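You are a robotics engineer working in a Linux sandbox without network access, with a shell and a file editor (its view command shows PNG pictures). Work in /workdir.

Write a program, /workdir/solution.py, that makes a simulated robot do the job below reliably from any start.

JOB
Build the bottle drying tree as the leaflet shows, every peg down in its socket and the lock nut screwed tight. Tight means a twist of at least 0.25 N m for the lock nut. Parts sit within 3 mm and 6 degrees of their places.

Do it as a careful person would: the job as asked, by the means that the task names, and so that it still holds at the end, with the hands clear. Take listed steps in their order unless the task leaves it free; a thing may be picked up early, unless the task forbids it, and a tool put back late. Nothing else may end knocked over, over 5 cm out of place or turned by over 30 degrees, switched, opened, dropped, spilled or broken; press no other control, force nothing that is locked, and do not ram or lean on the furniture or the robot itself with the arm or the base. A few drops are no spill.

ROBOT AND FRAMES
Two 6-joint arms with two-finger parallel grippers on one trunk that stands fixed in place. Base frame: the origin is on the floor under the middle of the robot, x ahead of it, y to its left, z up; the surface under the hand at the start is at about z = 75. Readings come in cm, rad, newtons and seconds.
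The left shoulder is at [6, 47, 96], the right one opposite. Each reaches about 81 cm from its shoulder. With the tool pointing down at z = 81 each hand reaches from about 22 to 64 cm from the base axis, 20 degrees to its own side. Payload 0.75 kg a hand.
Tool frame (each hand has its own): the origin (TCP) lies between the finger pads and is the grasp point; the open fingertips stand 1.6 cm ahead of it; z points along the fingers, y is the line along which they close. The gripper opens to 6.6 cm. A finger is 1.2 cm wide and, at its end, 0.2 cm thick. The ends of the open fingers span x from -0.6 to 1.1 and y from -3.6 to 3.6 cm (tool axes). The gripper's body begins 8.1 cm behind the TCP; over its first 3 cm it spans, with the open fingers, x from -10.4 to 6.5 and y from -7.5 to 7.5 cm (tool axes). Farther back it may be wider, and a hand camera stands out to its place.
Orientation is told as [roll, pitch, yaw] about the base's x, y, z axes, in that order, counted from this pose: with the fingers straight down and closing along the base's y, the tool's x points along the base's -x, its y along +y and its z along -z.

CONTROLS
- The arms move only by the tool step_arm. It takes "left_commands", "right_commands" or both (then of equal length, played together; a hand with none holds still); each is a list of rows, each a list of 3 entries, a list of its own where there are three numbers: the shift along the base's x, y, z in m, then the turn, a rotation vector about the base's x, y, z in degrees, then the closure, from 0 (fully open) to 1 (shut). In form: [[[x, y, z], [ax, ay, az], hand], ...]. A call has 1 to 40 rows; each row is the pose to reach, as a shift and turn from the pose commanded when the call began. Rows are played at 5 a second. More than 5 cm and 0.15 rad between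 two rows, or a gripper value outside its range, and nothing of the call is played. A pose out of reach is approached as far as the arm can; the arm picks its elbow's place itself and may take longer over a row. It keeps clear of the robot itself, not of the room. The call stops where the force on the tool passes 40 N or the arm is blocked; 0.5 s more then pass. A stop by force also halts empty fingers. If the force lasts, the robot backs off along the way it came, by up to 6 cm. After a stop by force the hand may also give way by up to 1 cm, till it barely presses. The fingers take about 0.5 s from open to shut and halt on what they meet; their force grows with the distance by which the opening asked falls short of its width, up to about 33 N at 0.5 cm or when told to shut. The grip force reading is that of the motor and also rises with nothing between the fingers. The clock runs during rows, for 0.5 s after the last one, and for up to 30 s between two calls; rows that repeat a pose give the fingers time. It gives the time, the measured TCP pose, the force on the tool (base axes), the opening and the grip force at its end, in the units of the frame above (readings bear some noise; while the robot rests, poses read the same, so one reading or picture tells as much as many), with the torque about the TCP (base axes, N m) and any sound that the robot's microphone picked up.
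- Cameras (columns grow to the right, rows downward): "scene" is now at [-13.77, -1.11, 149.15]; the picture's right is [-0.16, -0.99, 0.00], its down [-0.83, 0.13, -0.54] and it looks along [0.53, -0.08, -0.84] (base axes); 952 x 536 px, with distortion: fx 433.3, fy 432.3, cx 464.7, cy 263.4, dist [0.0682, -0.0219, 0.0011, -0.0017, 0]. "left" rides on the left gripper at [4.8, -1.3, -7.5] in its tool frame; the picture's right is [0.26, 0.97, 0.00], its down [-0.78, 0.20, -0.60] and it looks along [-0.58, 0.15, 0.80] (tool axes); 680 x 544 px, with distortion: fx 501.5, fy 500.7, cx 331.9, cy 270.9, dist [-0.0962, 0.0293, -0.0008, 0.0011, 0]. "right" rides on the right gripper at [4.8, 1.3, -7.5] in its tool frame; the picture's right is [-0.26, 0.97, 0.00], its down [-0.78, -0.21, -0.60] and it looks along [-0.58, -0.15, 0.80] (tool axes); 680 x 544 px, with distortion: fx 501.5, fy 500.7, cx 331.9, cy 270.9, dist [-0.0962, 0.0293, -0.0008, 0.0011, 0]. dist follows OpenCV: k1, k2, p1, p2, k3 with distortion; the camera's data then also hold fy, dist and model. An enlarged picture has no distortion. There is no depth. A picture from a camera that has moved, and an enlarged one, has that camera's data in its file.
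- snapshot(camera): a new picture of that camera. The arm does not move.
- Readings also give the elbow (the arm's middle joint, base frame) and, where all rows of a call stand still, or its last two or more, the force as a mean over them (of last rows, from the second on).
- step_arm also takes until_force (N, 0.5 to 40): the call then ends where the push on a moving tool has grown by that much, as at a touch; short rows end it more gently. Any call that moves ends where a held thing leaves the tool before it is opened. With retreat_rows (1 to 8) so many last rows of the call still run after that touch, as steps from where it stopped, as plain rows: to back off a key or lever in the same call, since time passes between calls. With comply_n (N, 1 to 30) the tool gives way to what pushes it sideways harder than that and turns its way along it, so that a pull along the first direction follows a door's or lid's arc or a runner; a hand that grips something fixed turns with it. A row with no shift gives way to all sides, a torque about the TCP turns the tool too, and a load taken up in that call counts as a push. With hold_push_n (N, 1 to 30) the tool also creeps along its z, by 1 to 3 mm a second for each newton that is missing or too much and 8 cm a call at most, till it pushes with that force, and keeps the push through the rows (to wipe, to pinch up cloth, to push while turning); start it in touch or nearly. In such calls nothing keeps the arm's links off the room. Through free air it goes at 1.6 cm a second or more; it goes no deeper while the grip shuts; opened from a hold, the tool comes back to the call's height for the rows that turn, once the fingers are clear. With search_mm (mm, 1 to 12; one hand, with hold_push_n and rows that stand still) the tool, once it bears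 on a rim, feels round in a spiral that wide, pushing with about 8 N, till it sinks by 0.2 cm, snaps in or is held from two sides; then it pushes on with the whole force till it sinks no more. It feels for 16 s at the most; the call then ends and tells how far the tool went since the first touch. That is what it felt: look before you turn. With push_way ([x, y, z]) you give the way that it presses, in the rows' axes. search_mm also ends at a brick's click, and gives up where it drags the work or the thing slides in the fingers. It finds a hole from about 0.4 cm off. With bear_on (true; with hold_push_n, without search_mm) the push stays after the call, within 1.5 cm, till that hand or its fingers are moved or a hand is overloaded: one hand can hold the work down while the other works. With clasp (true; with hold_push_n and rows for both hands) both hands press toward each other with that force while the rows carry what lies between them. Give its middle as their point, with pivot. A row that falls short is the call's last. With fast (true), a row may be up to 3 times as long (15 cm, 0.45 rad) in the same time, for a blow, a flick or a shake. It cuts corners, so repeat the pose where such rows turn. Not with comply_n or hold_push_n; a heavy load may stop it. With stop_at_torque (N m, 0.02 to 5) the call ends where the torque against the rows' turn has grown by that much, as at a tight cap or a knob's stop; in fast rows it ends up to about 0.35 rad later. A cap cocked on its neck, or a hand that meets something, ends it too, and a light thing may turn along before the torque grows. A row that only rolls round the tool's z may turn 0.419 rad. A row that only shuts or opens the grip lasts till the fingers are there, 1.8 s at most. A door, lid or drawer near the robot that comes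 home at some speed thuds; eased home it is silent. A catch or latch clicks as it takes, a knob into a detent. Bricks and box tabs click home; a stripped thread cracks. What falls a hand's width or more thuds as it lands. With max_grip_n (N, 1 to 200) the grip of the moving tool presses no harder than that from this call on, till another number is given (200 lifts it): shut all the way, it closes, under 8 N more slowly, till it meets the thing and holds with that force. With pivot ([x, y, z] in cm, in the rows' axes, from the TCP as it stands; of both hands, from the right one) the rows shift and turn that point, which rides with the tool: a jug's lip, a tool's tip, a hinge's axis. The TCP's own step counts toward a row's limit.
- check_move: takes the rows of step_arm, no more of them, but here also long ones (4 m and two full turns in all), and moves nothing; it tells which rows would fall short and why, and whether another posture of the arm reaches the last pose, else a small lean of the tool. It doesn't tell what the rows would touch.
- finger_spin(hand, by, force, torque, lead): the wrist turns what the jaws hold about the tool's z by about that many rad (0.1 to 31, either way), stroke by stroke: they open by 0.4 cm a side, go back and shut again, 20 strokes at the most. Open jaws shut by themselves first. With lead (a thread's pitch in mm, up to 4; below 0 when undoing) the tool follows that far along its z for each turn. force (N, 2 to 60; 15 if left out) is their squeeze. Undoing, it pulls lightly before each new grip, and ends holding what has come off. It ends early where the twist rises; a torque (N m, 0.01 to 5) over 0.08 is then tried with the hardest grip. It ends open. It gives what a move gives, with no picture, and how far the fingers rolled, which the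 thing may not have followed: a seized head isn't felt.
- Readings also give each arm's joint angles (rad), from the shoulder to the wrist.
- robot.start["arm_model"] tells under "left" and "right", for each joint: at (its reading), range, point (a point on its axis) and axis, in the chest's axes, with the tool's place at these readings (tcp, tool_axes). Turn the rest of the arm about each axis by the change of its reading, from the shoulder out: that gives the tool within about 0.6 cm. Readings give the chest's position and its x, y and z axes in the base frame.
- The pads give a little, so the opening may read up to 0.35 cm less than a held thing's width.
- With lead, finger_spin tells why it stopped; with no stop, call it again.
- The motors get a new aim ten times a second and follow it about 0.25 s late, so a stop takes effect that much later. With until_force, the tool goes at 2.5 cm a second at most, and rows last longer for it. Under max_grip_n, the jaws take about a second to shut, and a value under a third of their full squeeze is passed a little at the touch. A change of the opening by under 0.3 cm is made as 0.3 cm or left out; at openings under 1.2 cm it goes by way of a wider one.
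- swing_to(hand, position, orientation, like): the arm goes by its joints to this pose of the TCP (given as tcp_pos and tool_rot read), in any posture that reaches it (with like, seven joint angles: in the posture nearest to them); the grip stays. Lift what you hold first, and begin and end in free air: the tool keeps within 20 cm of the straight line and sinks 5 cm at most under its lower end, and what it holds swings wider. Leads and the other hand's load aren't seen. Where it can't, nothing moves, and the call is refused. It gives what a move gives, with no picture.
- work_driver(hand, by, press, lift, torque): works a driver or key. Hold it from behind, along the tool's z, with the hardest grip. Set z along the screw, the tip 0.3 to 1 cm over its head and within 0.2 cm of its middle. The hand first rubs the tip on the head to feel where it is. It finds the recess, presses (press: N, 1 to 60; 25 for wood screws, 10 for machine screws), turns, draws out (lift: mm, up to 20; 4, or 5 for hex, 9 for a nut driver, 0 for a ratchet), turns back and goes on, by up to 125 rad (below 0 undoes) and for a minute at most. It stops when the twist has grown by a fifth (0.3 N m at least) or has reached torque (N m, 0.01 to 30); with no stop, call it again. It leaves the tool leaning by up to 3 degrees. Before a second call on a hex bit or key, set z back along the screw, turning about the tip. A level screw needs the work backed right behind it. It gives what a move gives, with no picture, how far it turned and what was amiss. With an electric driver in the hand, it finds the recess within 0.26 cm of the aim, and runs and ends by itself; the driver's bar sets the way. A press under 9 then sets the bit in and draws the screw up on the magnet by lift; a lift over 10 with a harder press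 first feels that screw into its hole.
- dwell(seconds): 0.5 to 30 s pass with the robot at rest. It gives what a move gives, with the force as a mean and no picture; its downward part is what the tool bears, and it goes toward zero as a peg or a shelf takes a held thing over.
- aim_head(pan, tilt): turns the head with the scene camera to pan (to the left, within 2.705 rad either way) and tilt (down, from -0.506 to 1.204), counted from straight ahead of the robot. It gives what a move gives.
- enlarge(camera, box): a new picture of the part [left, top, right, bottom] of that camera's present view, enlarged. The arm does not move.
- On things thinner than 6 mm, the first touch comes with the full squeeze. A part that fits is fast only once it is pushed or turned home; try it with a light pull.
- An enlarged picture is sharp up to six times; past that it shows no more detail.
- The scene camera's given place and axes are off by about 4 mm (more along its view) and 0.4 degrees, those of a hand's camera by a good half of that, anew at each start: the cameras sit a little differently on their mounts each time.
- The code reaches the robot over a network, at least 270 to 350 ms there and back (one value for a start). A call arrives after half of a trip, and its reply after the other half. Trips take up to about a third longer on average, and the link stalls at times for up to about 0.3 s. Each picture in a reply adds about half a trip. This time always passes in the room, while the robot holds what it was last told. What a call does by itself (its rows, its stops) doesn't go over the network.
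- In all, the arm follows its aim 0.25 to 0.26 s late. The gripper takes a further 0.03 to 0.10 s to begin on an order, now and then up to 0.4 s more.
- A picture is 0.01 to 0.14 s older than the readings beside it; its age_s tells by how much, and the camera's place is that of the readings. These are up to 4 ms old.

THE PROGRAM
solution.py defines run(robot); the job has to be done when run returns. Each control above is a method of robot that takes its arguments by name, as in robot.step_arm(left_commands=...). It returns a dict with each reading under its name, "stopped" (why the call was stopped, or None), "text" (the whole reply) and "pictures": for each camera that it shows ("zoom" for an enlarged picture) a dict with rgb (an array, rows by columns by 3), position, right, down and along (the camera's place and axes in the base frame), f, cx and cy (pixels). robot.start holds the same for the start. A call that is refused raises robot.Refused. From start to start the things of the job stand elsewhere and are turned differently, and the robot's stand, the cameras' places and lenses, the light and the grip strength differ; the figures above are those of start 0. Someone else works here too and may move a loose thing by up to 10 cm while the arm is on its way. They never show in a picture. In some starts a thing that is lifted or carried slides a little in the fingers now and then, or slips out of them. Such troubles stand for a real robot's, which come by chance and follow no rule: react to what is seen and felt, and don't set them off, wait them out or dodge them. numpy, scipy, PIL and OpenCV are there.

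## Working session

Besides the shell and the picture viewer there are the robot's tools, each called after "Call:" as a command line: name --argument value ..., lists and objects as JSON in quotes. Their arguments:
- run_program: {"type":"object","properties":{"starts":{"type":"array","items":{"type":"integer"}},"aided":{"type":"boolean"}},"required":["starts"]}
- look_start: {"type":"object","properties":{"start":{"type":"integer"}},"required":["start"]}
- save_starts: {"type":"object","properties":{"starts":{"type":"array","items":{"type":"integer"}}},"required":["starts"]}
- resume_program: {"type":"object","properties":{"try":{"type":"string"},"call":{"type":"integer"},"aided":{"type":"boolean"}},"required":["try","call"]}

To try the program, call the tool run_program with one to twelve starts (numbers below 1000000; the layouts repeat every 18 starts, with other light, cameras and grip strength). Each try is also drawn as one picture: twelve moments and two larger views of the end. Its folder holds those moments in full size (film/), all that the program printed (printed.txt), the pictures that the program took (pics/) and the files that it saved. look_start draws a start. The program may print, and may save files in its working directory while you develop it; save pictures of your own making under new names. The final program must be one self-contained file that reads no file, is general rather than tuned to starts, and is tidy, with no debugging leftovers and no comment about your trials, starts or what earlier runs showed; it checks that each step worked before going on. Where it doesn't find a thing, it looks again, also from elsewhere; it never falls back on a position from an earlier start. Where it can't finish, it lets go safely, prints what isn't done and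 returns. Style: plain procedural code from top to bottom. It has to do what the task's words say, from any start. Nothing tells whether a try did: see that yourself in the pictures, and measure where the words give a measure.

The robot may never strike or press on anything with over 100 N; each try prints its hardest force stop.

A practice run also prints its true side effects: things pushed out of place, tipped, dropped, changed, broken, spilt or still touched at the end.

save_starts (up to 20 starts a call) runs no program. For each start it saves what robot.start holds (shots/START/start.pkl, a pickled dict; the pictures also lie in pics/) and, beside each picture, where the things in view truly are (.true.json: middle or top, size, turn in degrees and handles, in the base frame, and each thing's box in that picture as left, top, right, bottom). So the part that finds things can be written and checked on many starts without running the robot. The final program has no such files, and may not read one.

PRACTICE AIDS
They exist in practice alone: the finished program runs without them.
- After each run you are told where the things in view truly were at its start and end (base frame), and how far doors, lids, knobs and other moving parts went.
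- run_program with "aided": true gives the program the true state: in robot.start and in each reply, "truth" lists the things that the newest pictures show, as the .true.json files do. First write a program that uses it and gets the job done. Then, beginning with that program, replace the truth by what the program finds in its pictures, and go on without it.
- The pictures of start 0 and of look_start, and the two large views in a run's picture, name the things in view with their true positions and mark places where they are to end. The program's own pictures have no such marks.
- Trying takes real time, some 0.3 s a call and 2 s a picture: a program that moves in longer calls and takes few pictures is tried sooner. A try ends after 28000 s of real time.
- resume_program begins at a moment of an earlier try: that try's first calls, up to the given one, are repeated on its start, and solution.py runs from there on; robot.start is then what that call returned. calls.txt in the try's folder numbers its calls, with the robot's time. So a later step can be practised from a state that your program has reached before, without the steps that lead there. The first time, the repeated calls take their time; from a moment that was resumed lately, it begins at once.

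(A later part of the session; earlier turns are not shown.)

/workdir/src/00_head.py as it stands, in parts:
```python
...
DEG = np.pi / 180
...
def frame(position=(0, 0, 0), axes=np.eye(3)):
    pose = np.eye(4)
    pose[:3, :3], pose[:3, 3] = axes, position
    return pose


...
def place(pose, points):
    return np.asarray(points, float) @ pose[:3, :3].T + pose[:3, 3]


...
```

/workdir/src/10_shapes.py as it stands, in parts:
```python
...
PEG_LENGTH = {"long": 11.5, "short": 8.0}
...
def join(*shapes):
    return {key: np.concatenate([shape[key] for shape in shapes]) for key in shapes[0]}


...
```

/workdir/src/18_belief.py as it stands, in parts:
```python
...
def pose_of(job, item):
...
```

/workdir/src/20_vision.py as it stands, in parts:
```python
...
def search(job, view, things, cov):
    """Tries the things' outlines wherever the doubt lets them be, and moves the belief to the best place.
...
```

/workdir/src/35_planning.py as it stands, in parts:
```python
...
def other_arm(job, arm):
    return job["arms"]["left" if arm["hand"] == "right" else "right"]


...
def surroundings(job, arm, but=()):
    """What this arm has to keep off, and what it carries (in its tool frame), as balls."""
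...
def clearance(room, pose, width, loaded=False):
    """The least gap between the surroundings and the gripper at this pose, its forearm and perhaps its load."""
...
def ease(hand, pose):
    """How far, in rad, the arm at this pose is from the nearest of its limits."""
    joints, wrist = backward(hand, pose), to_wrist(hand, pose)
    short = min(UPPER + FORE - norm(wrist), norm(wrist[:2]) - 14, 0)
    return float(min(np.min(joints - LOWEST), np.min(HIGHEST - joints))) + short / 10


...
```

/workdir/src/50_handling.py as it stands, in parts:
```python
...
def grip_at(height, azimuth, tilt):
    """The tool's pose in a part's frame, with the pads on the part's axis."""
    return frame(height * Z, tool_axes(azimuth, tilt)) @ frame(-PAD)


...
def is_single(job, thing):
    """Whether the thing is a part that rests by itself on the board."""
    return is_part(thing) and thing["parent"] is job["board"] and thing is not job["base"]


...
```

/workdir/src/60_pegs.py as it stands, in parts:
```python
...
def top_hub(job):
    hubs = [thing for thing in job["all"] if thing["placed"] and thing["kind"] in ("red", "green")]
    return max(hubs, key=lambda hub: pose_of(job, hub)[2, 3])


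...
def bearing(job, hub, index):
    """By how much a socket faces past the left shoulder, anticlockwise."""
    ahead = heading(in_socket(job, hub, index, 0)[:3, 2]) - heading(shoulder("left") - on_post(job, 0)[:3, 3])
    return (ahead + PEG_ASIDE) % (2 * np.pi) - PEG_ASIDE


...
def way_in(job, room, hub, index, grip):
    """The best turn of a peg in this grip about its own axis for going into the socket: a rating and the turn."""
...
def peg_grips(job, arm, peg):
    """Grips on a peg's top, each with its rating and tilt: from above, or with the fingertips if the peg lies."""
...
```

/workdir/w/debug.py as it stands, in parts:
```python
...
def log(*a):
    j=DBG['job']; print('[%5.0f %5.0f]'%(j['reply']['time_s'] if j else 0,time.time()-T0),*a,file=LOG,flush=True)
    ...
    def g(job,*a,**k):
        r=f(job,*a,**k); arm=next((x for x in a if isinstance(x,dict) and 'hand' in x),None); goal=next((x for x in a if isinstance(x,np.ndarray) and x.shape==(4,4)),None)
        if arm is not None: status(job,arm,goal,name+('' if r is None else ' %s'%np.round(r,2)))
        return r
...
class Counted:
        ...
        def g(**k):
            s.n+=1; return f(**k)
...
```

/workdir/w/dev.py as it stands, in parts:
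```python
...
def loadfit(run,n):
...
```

View /workdir/runs/029_start57/film.png

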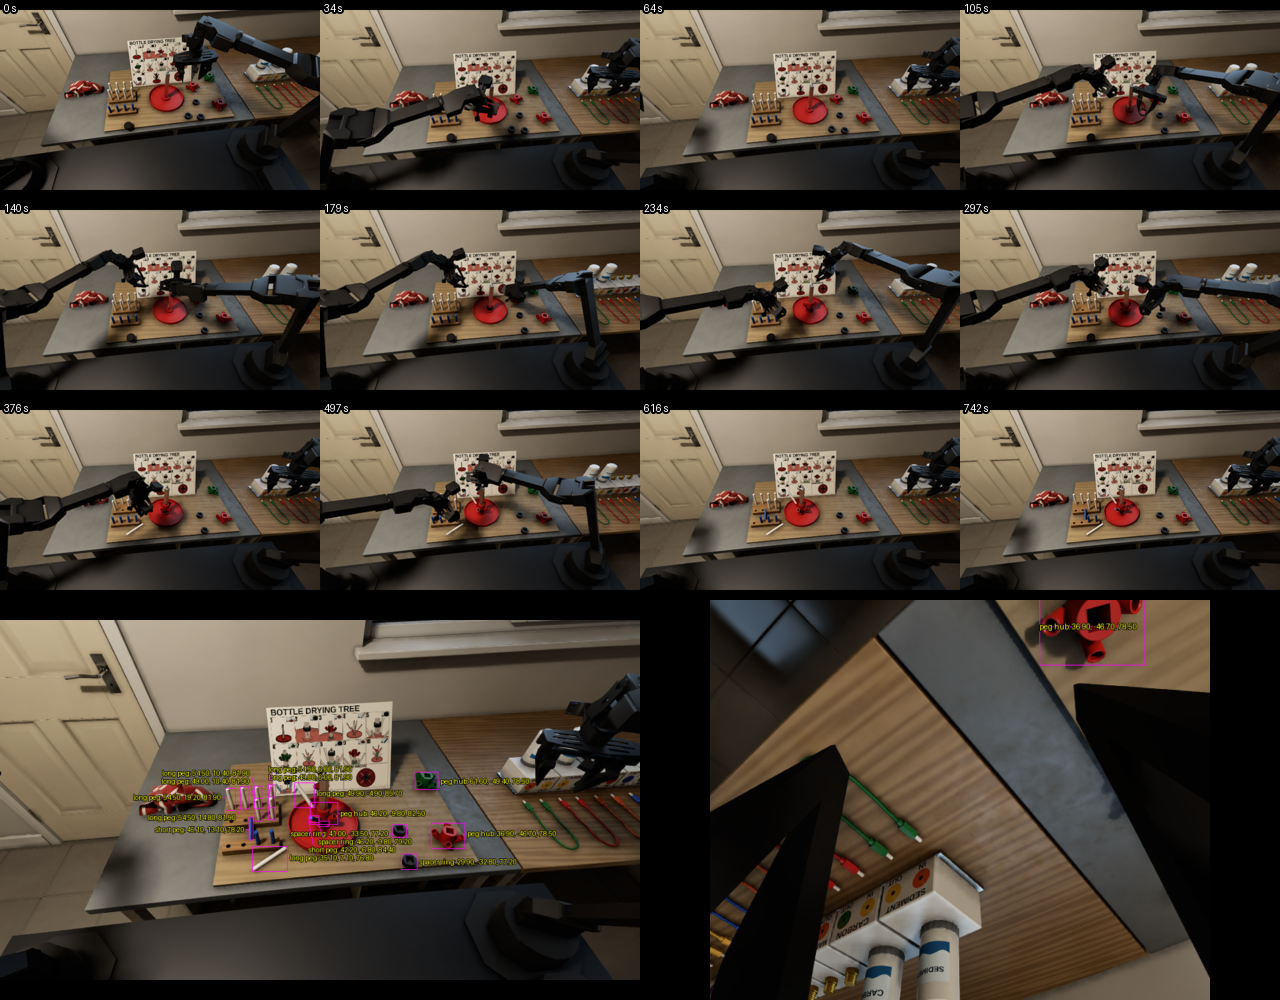

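```bash
cd /workdir && cat > w/lying.py <<'E'
exec(open('w/dev.py').read())
import re
def cases():
    for s in range(54,66):
        L=open(f'runs/029_start{s}/log.txt').read().split('\n')
        for i,l in enumerate(L):
            if 'DROP long' in l or 'DROP short' in l:
                j=next(k for k in range(i,len(L)) if 'PLAN_PEG' in L[k]); n=int(next(re.search(r' fit (\d+)',x)[1] for x in L[j:] if ' fit ' in x))
                yield s,l.split()[4] if l.split()[3]=='DROP' else l.split()[3],n
if __name__=='__main__':
  for s,kind,n in cases():
    job=loadfit(f'029_start{s}',n)[0]; arm=job['arms']['left']; hub=top_hub(job)
    filled=[p['socket'] for p in job['all'] if p['parent'] is hub and p['placed']]
    index=min((bearing(job,hub,i),i) for i in range(4) if i not in filled)[1]
    room=surroundings(job,arm,[other_arm(job,arm)])
    for peg in job['things']:
        if peg['kind']==kind and is_single(job,peg):
            P=pose_of(job,peg); G=peg_grips(job,arm,peg); o=[]
            for T in sorted(set(g[1] for g in G))[::2]:
                ts=[[P@g[2]@frame(-b*Z) for b in (0,5.5)] for g in G if g[1]==T]
                o.append('%d: e%.2f c%.2f in%.1f'%(T/DEG+.5,min(ease('left',t) for t in ts[-1]),max(min(clearance(room,t,3) for t in tt) for tt in ts),way_in(job,room,hub,index,grip_at(PEG_LENGTH[kind]-1.2,0,T))[0]))
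            print(s,kind,place(P,PEG_LENGTH[kind]/2*Z).round(1),P[:3,2].round(2),'board %.2f'%room['board'][2,3],' | '.join(o))
E
export OMP_NUM_THREADS=1; python w/lying.py
```

```text
54 short [41.9 11.7 76.8] [0.07 1.   0.02] board 76.28 40: e0.49 c-1.39 in-0.4 | 50: e0.43 c-1.52 in-0.5 | 60: e0.40 c-1.52 in-0.6 | 70: e0.45 c-1.39 in-1.2
55 long [ 61.5 -19.5  76.7] [-0.02  1.    0.01] board 76.10 40: e-1.43 c-1.71 in-0.4 | 50: e-1.59 c-1.70 in-0.4 | 60: e-1.80 c-1.79 in-0.5 | 70: e-2.04 c-1.75 in-0.6
55 short [39.8  6.6 76.7] [-0.5   0.87 -0.01] board 76.15 40: e-0.47 c-1.80 in-0.3 | 50: e-0.08 c0.14 in-0.5 | 60: e-0.07 c0.23 in-0.6 | 70: e0.15 c0.32 in-1.2
57 long [34.8  7.2 76.6] [-0.57  0.82  0.  ] board 76.08 40: e-0.88 c-0.49 in-0.3 | 50: e-0.85 c0.13 in-0.4 | 60: e-0.23 c0.21 in-0.5 | 70: e-0.14 c0.31 in-1.1
57 short [44.4 13.6 76.7] [-1.   -0.06 -0.01] board 76.11 40: e0.49 c-1.42 in-0.3 | 50: e0.37 c-1.46 in-0.4 | 60: e0.33 c-1.45 in-1.2 | 70: e0.39 c-1.45 in-1.6
58 long [60.8  9.4 76.7] [-0.01  1.    0.  ] board 76.09 40: e0.02 c-1.62 in-0.3 | 50: e0.03 c-1.94 in-0.4 | 60: e-0.00 c-1.75 in-0.5 | 70: e-0.29 c-1.80 in-0.7
60 short [58.7 10.3 76.7] [-0.89  0.46  0.02] board 76.17 40: e-0.11 c-1.97 in-0.3 | 50: e-0.05 c-1.46 in-0.5 | 60: e0.10 c-0.68 in-0.7 | 70: e0.00 c0.06 in-1.2
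61 long [ 61.2 -16.3  77.2] [ 0.01  1.   -0.01] board 76.20 40: e-1.23 c-1.78 in-0.3 | 50: e-1.38 c-1.72 in-0.4 | 60: e-1.57 c-1.84 in-0.4 | 70: e-1.79 c-1.62 in-0.6
61 short [36.6  9.9 76.9] [-0.58  0.82  0.02] board 76.18 40: e-0.76 c-0.01 in-0.3 | 50: e-0.61 c0.39 in-0.4 | 60: e-0.17 c0.48 in-0.6 | 70: e-0.04 c0.57 in-1.2
62 long [49.6 17.1 76.7] [-0.45  0.89 -0.01] board 76.29 40: e0.29 c-2.67 in-0.2 | 50: e0.17 c-2.01 in-0.3 | 60: e0.14 c-0.92 in-0.5 | 70: e0.27 c-1.19 in-0.6
63 long [36.3 19.7 76.9] [-0.63  0.78 -0.03] board 76.11 40: e-0.61 c-0.89 in-0.4 | 50: e-0.55 c0.23 in-0.4 | 60: e-0.25 c0.31 in-0.5 | 70: e-0.12 c0.40 in-0.7
63 short [36.4 12.1 76.6] [0.67 0.74 0.03] board 76.11 40: e0.34 c-2.45 in-0.4 | 50: e0.42 c-2.47 in-0.5 | 60: e0.48 c-1.47 in-0.6 | 70: e0.52 c-0.12 in-1.0
64 long [34.7  4.8 76.9] [-0.95 -0.3  -0.03] board 76.17 40: e0.28 c-15.87 in-0.3 | 50: e0.35 c-13.12 in-0.4 | 60: e0.40 c-10.37 in-0.4 | 70: e0.44 c-7.70 in-0.5
65 long [65.  11.1 77.2] [-0.04  1.    0.01] board 76.10 40: e-0.22 c-1.17 in-0.3 | 50: e-0.34 c-1.92 in-0.3 | 60: e-0.45 c-1.89 in-0.5 | 70: e-0.59 c-1.29 in-0.7
```

```bash
cd /workdir; ls; wc -l src/*
```

```text
__pycache__
bak
build.sh
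old
pics
runs
shots
solution.py
src
start0
w
   77 src/00_head.py
  167 src/10_shapes.py
   71 src/15_arm_model.py
   75 src/18_belief.py
  257 src/20_vision.py
  285 src/25_finding.py
  157 src/30_motion.py
  158 src/35_planning.py
  101 src/40_steps.py
  251 src/50_handling.py
  196 src/60_pegs.py
  156 src/70_nut.py
   81 src/80_run.py
 2032 total
```

```bash
cd /workdir; cat src/00_head.py src/10_shapes.py src/15_arm_model.py src/18_belief.py
```

```text
"""Builds the bottle drying tree. Lengths are in cm, angles in rad, poses are 4 x 4 matrices."""
import functools
import itertools

import cv2
import numpy as np
from scipy.linalg import block_diag
from scipy.spatial import ConvexHull
from scipy.spatial.distance import cdist
from scipy.spatial.transform import Rotation

DEG = np.pi / 180
X, Y, Z = np.eye(3)


# ---------------------------------------------------------------- geometry

def unit(v):
    return np.asarray(v, float) / np.linalg.norm(v, axis=-1, keepdims=True)


def norm(v):
    return float(np.linalg.norm(v))


def rot(vector):
    return cv2.Rodrigues(np.asarray(vector, float))[0]


def rotvec(matrix):
    return Rotation.from_matrix(matrix[:3, :3]).as_rotvec()


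def frame(position=(0, 0, 0), axes=np.eye(3)):
    pose = np.eye(4)
    pose[:3, :3], pose[:3, 3] = axes, position
    return pose


def spin(vector):
    return frame(axes=rot(vector))


def inv(pose):
    return frame(-pose[:3, 3] @ pose[:3, :3], pose[:3, :3].T)


def place(pose, points):
    return np.asarray(points, float) @ pose[:3, :3].T + pose[:3, 3]


def nudge(pose, twist):
    """The pose shifted by twist[:3] and turned about its own origin by twist[3:], in base axes."""
    return frame(pose[:3, 3] + twist[:3], rot(twist[3:]) @ pose[:3, :3])


def twist_to(start, goal):
    return np.r_[goal[:3, 3] - start[:3, 3], rotvec(goal[:3, :3] @ start[:3, :3].T)]


def angle(a, b):
    return float(np.arccos(np.clip(unit(a) @ unit(b), -1, 1)))


def wrap(value, period=2 * np.pi):
    return (value + period / 2) % period - period / 2


def heading(vector):
    return float(np.arctan2(vector[1], vector[0]))


def turn_onto(a, b):
    """The least rotation that takes direction a to direction b."""
    axis = np.cross(a, b)
    return rot(axis / max(norm(axis), 1e-9) * angle(a, b))


# ---------------------------------------------------------------- the parts' shapes
# A shape holds edge samples (point, tangent and, on a tube's outline, its signed radius),
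# convex solids (as planes) that hide what lies behind them, and balls to keep the hands off.

SIZE = dict(hub_r=2.0, hub_h=4.6, ring_r=1.85, ring_h=2.0, hole=1.03,
            lean=35 * DEG, mouth_out=4.0, mouth_up=2.91, socket_len=2.7, socket_r=0.95, bore_r=0.76,
            peg_r=0.6, tray_r=11.17, rim=0.4, rim_h=2.0, floor_h=0.55, collar_r=2.6, collar_h=2.0,
            post=1.0, post_h=21.4, bevel=0.25, stud_r=0.47, stud_h=23.1,
            nut_r=2.25, nut_h=2.97, neck_r=1.67, neck_h=1.67, nut_bevel=0.3,
            rack_h=1.9, board_x=26.0, board_y=38.0, board_h=1.2)
PEG_LENGTH = {"long": 11.5, "short": 8.0}
FACES = 14


def circle(centre, axis, radius, count):
    turn = np.arange(count) * 2 * np.pi / count
    flat = np.c_[np.cos(turn), np.sin(turn), np.zeros(count)]
    return centre + radius * flat @ turn_onto(Z, axis).T


def hull(points):
    """The planes of the points' convex hull, padded to a common count."""
    planes = np.unique(ConvexHull(points).equations.round(5), axis=0)
    return planes[np.minimum(np.arange(FACES + 2), len(planes) - 1)]


def line_edges(a, b, step, radius=0.0):
    count = max(2, round(norm(np.subtract(b, a)) / step))
    share = (np.arange(count)[:, None] + 0.5) / count
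    return np.c_[a + share * np.subtract(b, a), np.tile([*unit(np.subtract(b, a)), radius, step], (count, 1))]


def loop_edges(corners, step):
    return np.vstack([line_edges(a, b, step) for a, b in zip(corners, np.roll(corners, 1, 0))])


def circle_edges(centre, axis, radius, step):
    points = circle(centre, axis, radius, round(2 * np.pi * radius / step))
    return np.c_[points, unit(np.cross(axis, points - centre)), np.tile([0, step], (len(points), 1))]


def make_shape(edges=(), solids=(), balls=()):
    return {"edges": np.vstack([np.zeros((0, 8)), *edges]),
            "solids": np.reshape(solids, (-1, FACES + 2, 4)),
            "balls": np.vstack([np.zeros((0, 4)), *balls])}


def join(*shapes):
    return {key: np.concatenate([shape[key] for shape in shapes]) for key in shapes[0]}


def moved(shape, pose):
    edges, solids, balls = (shape[key].copy() for key in ("edges", "solids", "balls"))
    edges[:, :3], edges[:, 3:6] = place(pose, edges[:, :3]), edges[:, 3:6] @ pose[:3, :3].T
    solids[..., :3] = solids[..., :3] @ pose[:3, :3].T
    solids[..., 3] -= solids[..., :3] @ pose[:3, 3]
    balls[:, :3] = place(pose, balls[:, :3])
    return {"edges": edges, "solids": solids, "balls": balls}


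def tube(low, high, radius, step=0.25, ends=(True, True)):
    """An upright cylinder between two heights."""
    edges = [line_edges(low * Z, high * Z, step, side * radius) for side in (-1, 1)]
    edges += [circle_edges(z * Z, Z, radius, step) for z, shown in zip((low, high), ends) if shown]
    solid = hull(np.vstack([circle(z * Z, Z, radius, FACES) for z in (low, high)]))
    ball = min(radius, 0.6, (high - low) / 2)
    heights = np.linspace(low + ball, high - ball, max(2, round((high - low) / 0.7)))
    rings = [circle(z * Z, Z, radius - ball, max(1, round(8 * (radius - ball)))) for z in heights]
    return make_shape(edges, [solid], [np.c_[ring, np.full(len(ring), ball)] for ring in rings])


def square(half, z):
    return np.array([[half, half, z], [-half, half, z], [-half, -half, z], [half, -half, z]])


def sleeve(radius, height):
    """A spacer ring or a hub's body; the origin is in the middle of its underside."""
    holes = [loop_edges(square(SIZE["hole"], z), 0.15) for z in (0.05, height - 0.03)]
    bow = np.linspace(-1, 1, 6) * np.arccos(SIZE["hole"] / radius)
    wall = np.array([[radius * np.cos(turn), radius * np.sin(turn), z] for turn in bow for z in (0.08, height - 0.03)])
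    walls = [hull(place(spin(Z * turn * DEG), wall)) for turn in (0, 90, 180, 270)]
    return join(dict(tube(0.08, height - 0.03, radius), solids=np.array(walls)), make_shape(holes))


def socket_pose(colour, index):
    """A socket's mouth on its hub, with z pointing out of it."""
    turn = spin(Z * (index * 90 + (45 if colour == "green" else 0)) * DEG)
    return turn @ frame([SIZE["mouth_out"], 0, SIZE["mouth_up"]], rot(Y * SIZE["lean"]))


def hub_shape(colour):
    socket = join(tube(-SIZE["socket_len"], 0, SIZE["socket_r"], 0.2),
                  make_shape([circle_edges(0 * Z, Z, SIZE["bore_r"], 0.15)]))
    return join(sleeve(SIZE["hub_r"], SIZE["hub_h"]), *[moved(socket, socket_pose(colour, i)) for i in range(4)])


def ring_shape():
    return sleeve(SIZE["ring_r"], SIZE["ring_h"])


def peg_shape(length):
    """A peg; the origin is in the middle of its lower end."""
    return tube(0.1, length - 0.1, SIZE["peg_r"], 0.25)


def nut_shape():
    top, neck, radius, bevel = (SIZE[key] for key in ("nut_h", "neck_h", "nut_r", "nut_bevel"))
    return join(tube(0, neck, SIZE["neck_r"], ends=(True, False)), tube(neck, top - bevel, radius),
                make_shape([circle_edges(top * Z, Z, radius - bevel, 0.25)]))


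def base_shape():
    """The tray with its square post; the origin is in the middle of its underside."""
    radius, rim, half, top, bevel = (SIZE[key] for key in ("tray_r", "rim_h", "post", "post_h", "bevel"))
    foot, shoulder, crown = square(half, SIZE["collar_h"]), square(half, top), square(half - bevel, top + bevel)
    edges = [circle_edges(z * Z, Z, r, 0.7) for z, r in ((0.13, radius), (rim, radius), (rim, radius - SIZE["rim"]))]
    edges += [line_edges(a, b, 0.35) for a, b in zip(foot, shoulder)]
    edges += [loop_edges(foot, 0.25), loop_edges(shoulder, 0.15)]
    wall = np.c_[circle((rim - 0.4) * Z, Z, radius - 0.3, 90), np.full(90, 0.4)]
    post = np.c_[np.linspace(SIZE["collar_h"] * Z, (top - 1) * Z, 24), np.full(24, 1.4 * half)]
    floor = hull(np.vstack([circle(z * Z, Z, radius, FACES) for z in (0, SIZE["floor_h"])]))
    return join(make_shape(edges, [floor, hull(np.vstack([foot, shoulder, crown]))], [wall, post]),
                tube(SIZE["floor_h"], SIZE["collar_h"] - 0.28, SIZE["collar_r"], 0.3),
                tube(top + bevel, SIZE["stud_h"], SIZE["stud_r"], 0.2, (False, True)))


def box_corners(xs, ys, zs):
    return np.array([[x, y, z] for x in xs for y in ys for z in zs], float)


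def slab(half_x, half_y, low, high, step):
    """A box about the z axis, with balls along its upper edges."""
    loops = [square(1.0, z) * [half_x, half_y, 1] for z in (low, high)]
    ball = min((high - low) / 2, 0.6)
    rim = loop_edges(square(1.0, high - ball) * [half_x - ball, half_y - ball, 1], 1.2)[:, :3]
    return make_shape([loop_edges(loop, step) for loop in loops], [hull(np.vstack(loops))], [np.c_[rim, np.full(len(rim), ball)]])


def rack_holes(kind):
    return [np.array([x, y, 0]) for x in ((-2.75, 2.75) if kind == "long" else (0,)) for y in (-6.6, -2.2, 2.2, 6.6)]


def rack_shape(kind):
    return slab(4.35 if kind == "long" else 1.55, 8.5, 0, SIZE["rack_h"], 0.5)


def leaflet_shape():
    """The sheet, leaning back; the origin is in the middle of its foot."""
    grid = np.array([[x, y, -0.8, 0.8] for x in np.linspace(-14.5, 14.5, 15) for y in np.linspace(-20.5, 20.5, 21)])
    sheet = join(slab(14.85, 21, -0.3, 0, 1.2), make_shape(balls=[grid]))
    return moved(sheet, spin(-Y * 61 * DEG) @ frame([14.85, 0, 0]))


def gripper_blocks(hand, width):
    """The corners of the gripper's convex blocks in its tool frame; the fingers come first."""
    blocks = []
    for side in (-1, 1):
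        tip = box_corners((-0.6, 0.6), side * (width / 2 + np.array([0, 0.2])), [1.6])
        heel = box_corners((-3.0, 2.7), side * (width / 2 + np.array([0.5, 2.6])), [-4.9, -7.5])
        blocks.append(np.vstack([tip, heel]))
    lens = 1.3 * SIDE[hand]
    return blocks + [box_corners((-3.0, 2.7), (-7.5, 7.5), (-7.4, -10.5)),
                     box_corners((-4.3, 1.8), (-2.5, 2.5), (-8.1, -22)),
                     box_corners((-11.8, -4), (-2.2, 2.2), (-9, -13.8)),
                     box_corners((2.7, 5.9), (lens - 1, lens + 1), (-6.7, -8.9))]



# ---------------------------------------------------------------- the arms' model

SIDE = {"left": -1, "right": 1}
UPPER, BEND, FORE, HAND = 30.585, 0.196, 30.0, 19.98
LOWEST = np.array([-2.9, -1.7, 0.48, -2.2, 0.28, -2.95])
HIGHEST = np.array([2.9, 1.17, 2.75, 2.2, 2.1, 2.95])
TOOL_DOWN = np.diag([-1.0, 1.0, -1.0])


def shoulder(hand):
    return np.array([6.0, -47.0 * SIDE[hand], 96.0])


def links(hand, joints):
    """The tool's pose, and each joint's axis and a point on it."""
    swing = rot(Z * SIDE[hand] * joints[0])
    fore = swing @ rot(Y * (joints[1] + joints[2]))
    rolled = fore @ rot(Z * SIDE[hand] * joints[3])
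    axes = rolled @ rot(Y * joints[4]) @ rot(Z * SIDE[hand] * joints[5])
    elbow = shoulder(hand) + UPPER * (swing @ rot(Y * (joints[1] + BEND)))[:, 2]
    wrist = elbow + FORE * fore[:, 2]
    ways = [SIDE[hand] * Z, swing[:, 1], swing[:, 1], SIDE[hand] * fore[:, 2], rolled[:, 1], SIDE[hand] * axes[:, 2]]
    return frame(wrist + HAND * axes[:, 2], axes), np.array(ways), np.array([shoulder(hand)] * 2 + [elbow] + [wrist] * 3)


def forward(hand, joints):
    return links(hand, joints)[0]


def to_wrist(hand, pose):
    return pose[:3, 3] - HAND * pose[:3, 2] - shoulder(hand)


def backward(hand, pose):
    """The joint angles for a tool pose, with the elbow up and the wrist bent forward."""
    wrist = to_wrist(hand, pose)
    bend = np.arccos(np.clip((wrist @ wrist - UPPER ** 2 - FORE ** 2) / (2 * UPPER * FORE), -1, 1))
    lift = np.arctan2(norm(wrist[:2]), wrist[2]) - np.arctan2(FORE * np.sin(bend), UPPER + FORE * np.cos(bend))
    rest = (rot(Z * heading(wrist)) @ rot(Y * (lift + bend))).T @ pose[:3, :3]
    return np.array([SIDE[hand] * heading(wrist), lift - BEND, bend + BEND, SIDE[hand] * heading(rest[:, 2]),
                     np.arccos(np.clip(rest[2, 2], -1, 1)), SIDE[hand] * np.arctan2(rest[2, 1], -rest[2, 0])])


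def tool_axes(azimuth, tilt):
    """The fingers point down, lifted by tilt toward the azimuth, and close level; the camera is below."""
    return rot(Z * azimuth) @ rot(Y * (np.pi - tilt))


def weight_torques(hand, joints):
    """How hard the arm's own weight turns each joint, in N m."""
    tool, ways, points = links(hand, joints)
    masses = np.array([0.8, 0.6, 1.0])
    middles = np.array([(points[1] + points[2]) / 2, (points[2] + points[3]) / 2, points[3] + 9 * tool[:3, 2]])
    return np.array([0.0981 * masses[first:] @ np.cross(middles[first:] - point, -Z) @ way
                     for first, way, point in zip((0, 0, 1, 2, 2, 2), ways, points)])


def give(hand, joints, force, point):
    """How far each joint yields to a force, in N, at a point of the tool."""
    tool, ways, points = links(hand, joints)
    return np.array([6, 3.9, 2, 6, 7, 20]) * (np.cross(ways, place(tool, point) - points) @ force) / 1e5


def friction_lag(hand, joints, ways):
    """How far each joint's aim has to lie from the joint to keep it going this way (+1 or -1)."""
    torques = weight_torques(hand, joints)
    sag = -torques * [0, 3.4, 1.7, 5, 6, 0]
    drag = np.array([2.3, 7.8, 7.8, 1.8, 2.6, 2.0]) + np.abs(torques) * [0, 1.6, 0, 0, 0, 0]
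    return (sag + ways * drag) / 1000


# ---------------------------------------------------------------- what is believed
# One Kalman filter holds the arms' joint errors, the cameras' mounts and the poses of all things.
# An item has six numbers in it: a shift and a turn from its anchor, which rides on its parent.

def doubt(shift, turn, pivot=np.eye(4)):
    """A pose's covariance from its errors along (cm) and about (degrees) the axes of a frame on it."""
    axes = pivot[:3, :3]
    both = np.block([[axes, np.cross(pivot[:3, 3], axes.T).T], [0 * axes, axes]])
    return both @ np.diag(np.r_[np.ones(3) * shift, np.ones(3) * turn * DEG] ** 2) @ both.T


def new_slot(job, cov):
    count = len(job["mean"])
    job["mean"], job["cov"] = np.r_[job["mean"], np.zeros(6)], block_diag(job["cov"], cov)
    return slice(count, count + 6)


def clear_slot(job, slot, cov):
    job["mean"][slot], job["cov"][slot], job["cov"][:, slot] = 0, 0, 0
    job["cov"][slot, slot] = cov


def new_item(job, parent, anchor, cov, **fields):
    return dict(fields, parent=parent, anchor=anchor, slot=new_slot(job, cov))


def attach(job, item, parent, pose, cov):
    """Starts the item anew at this pose, riding on the parent."""
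    item.update(parent=parent, anchor=inv(pose_of(job, parent)) @ pose)
    clear_slot(job, item["slot"], cov)


def loosen(job, item, cov):
    job["cov"][item["slot"], item["slot"]] += cov


def joint_error(job, arm):
    return job["mean"][arm["offset"]] + job["mean"][arm["wobble"]]


def joints_of(job, arm):
    return arm["read"] + joint_error(job, arm)


def pose_of(job, item):
    if item is None:
        return np.eye(4)
    if "hand" in item:
        return forward(item["hand"], joints_of(job, item))
    twist = job["mean"][item["slot"]]
    return pose_of(job, item["parent"]) @ item["anchor"] @ frame(twist[:3], rot(twist[3:]))


def screws(job, item):
    """How the item moves (at the base's origin, and its turn) with each of the filter's numbers."""
    if item is None:
        return np.zeros((6, len(job["mean"])))
    if "hand" in item:
        motion = screws(job, None)
        _, ways, points = links(item["hand"], joints_of(job, item))
        motion[:, item["offset"]] = motion[:, item["wobble"]] = np.c_[np.cross(points, ways), ways].T
        return motion
    motion = screws(job, item["parent"])
    ways = (pose_of(job, item["parent"]) @ item["anchor"])[:3, :3].T
    motion[:, item["slot"]] = np.block([[ways, 0 * ways], [np.cross(pose_of(job, item)[:3, 3], ways), ways]]).T
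    return motion


def scatter(job, item, other, point):
    """The error to expect, along each base axis, between two items at a point."""
    motion = screws(job, item) - screws(job, other)
    motion = motion[:3] + np.cross(motion[3:].T, point).T
    return np.sqrt(np.diag(motion @ job["cov"] @ motion.T))
```

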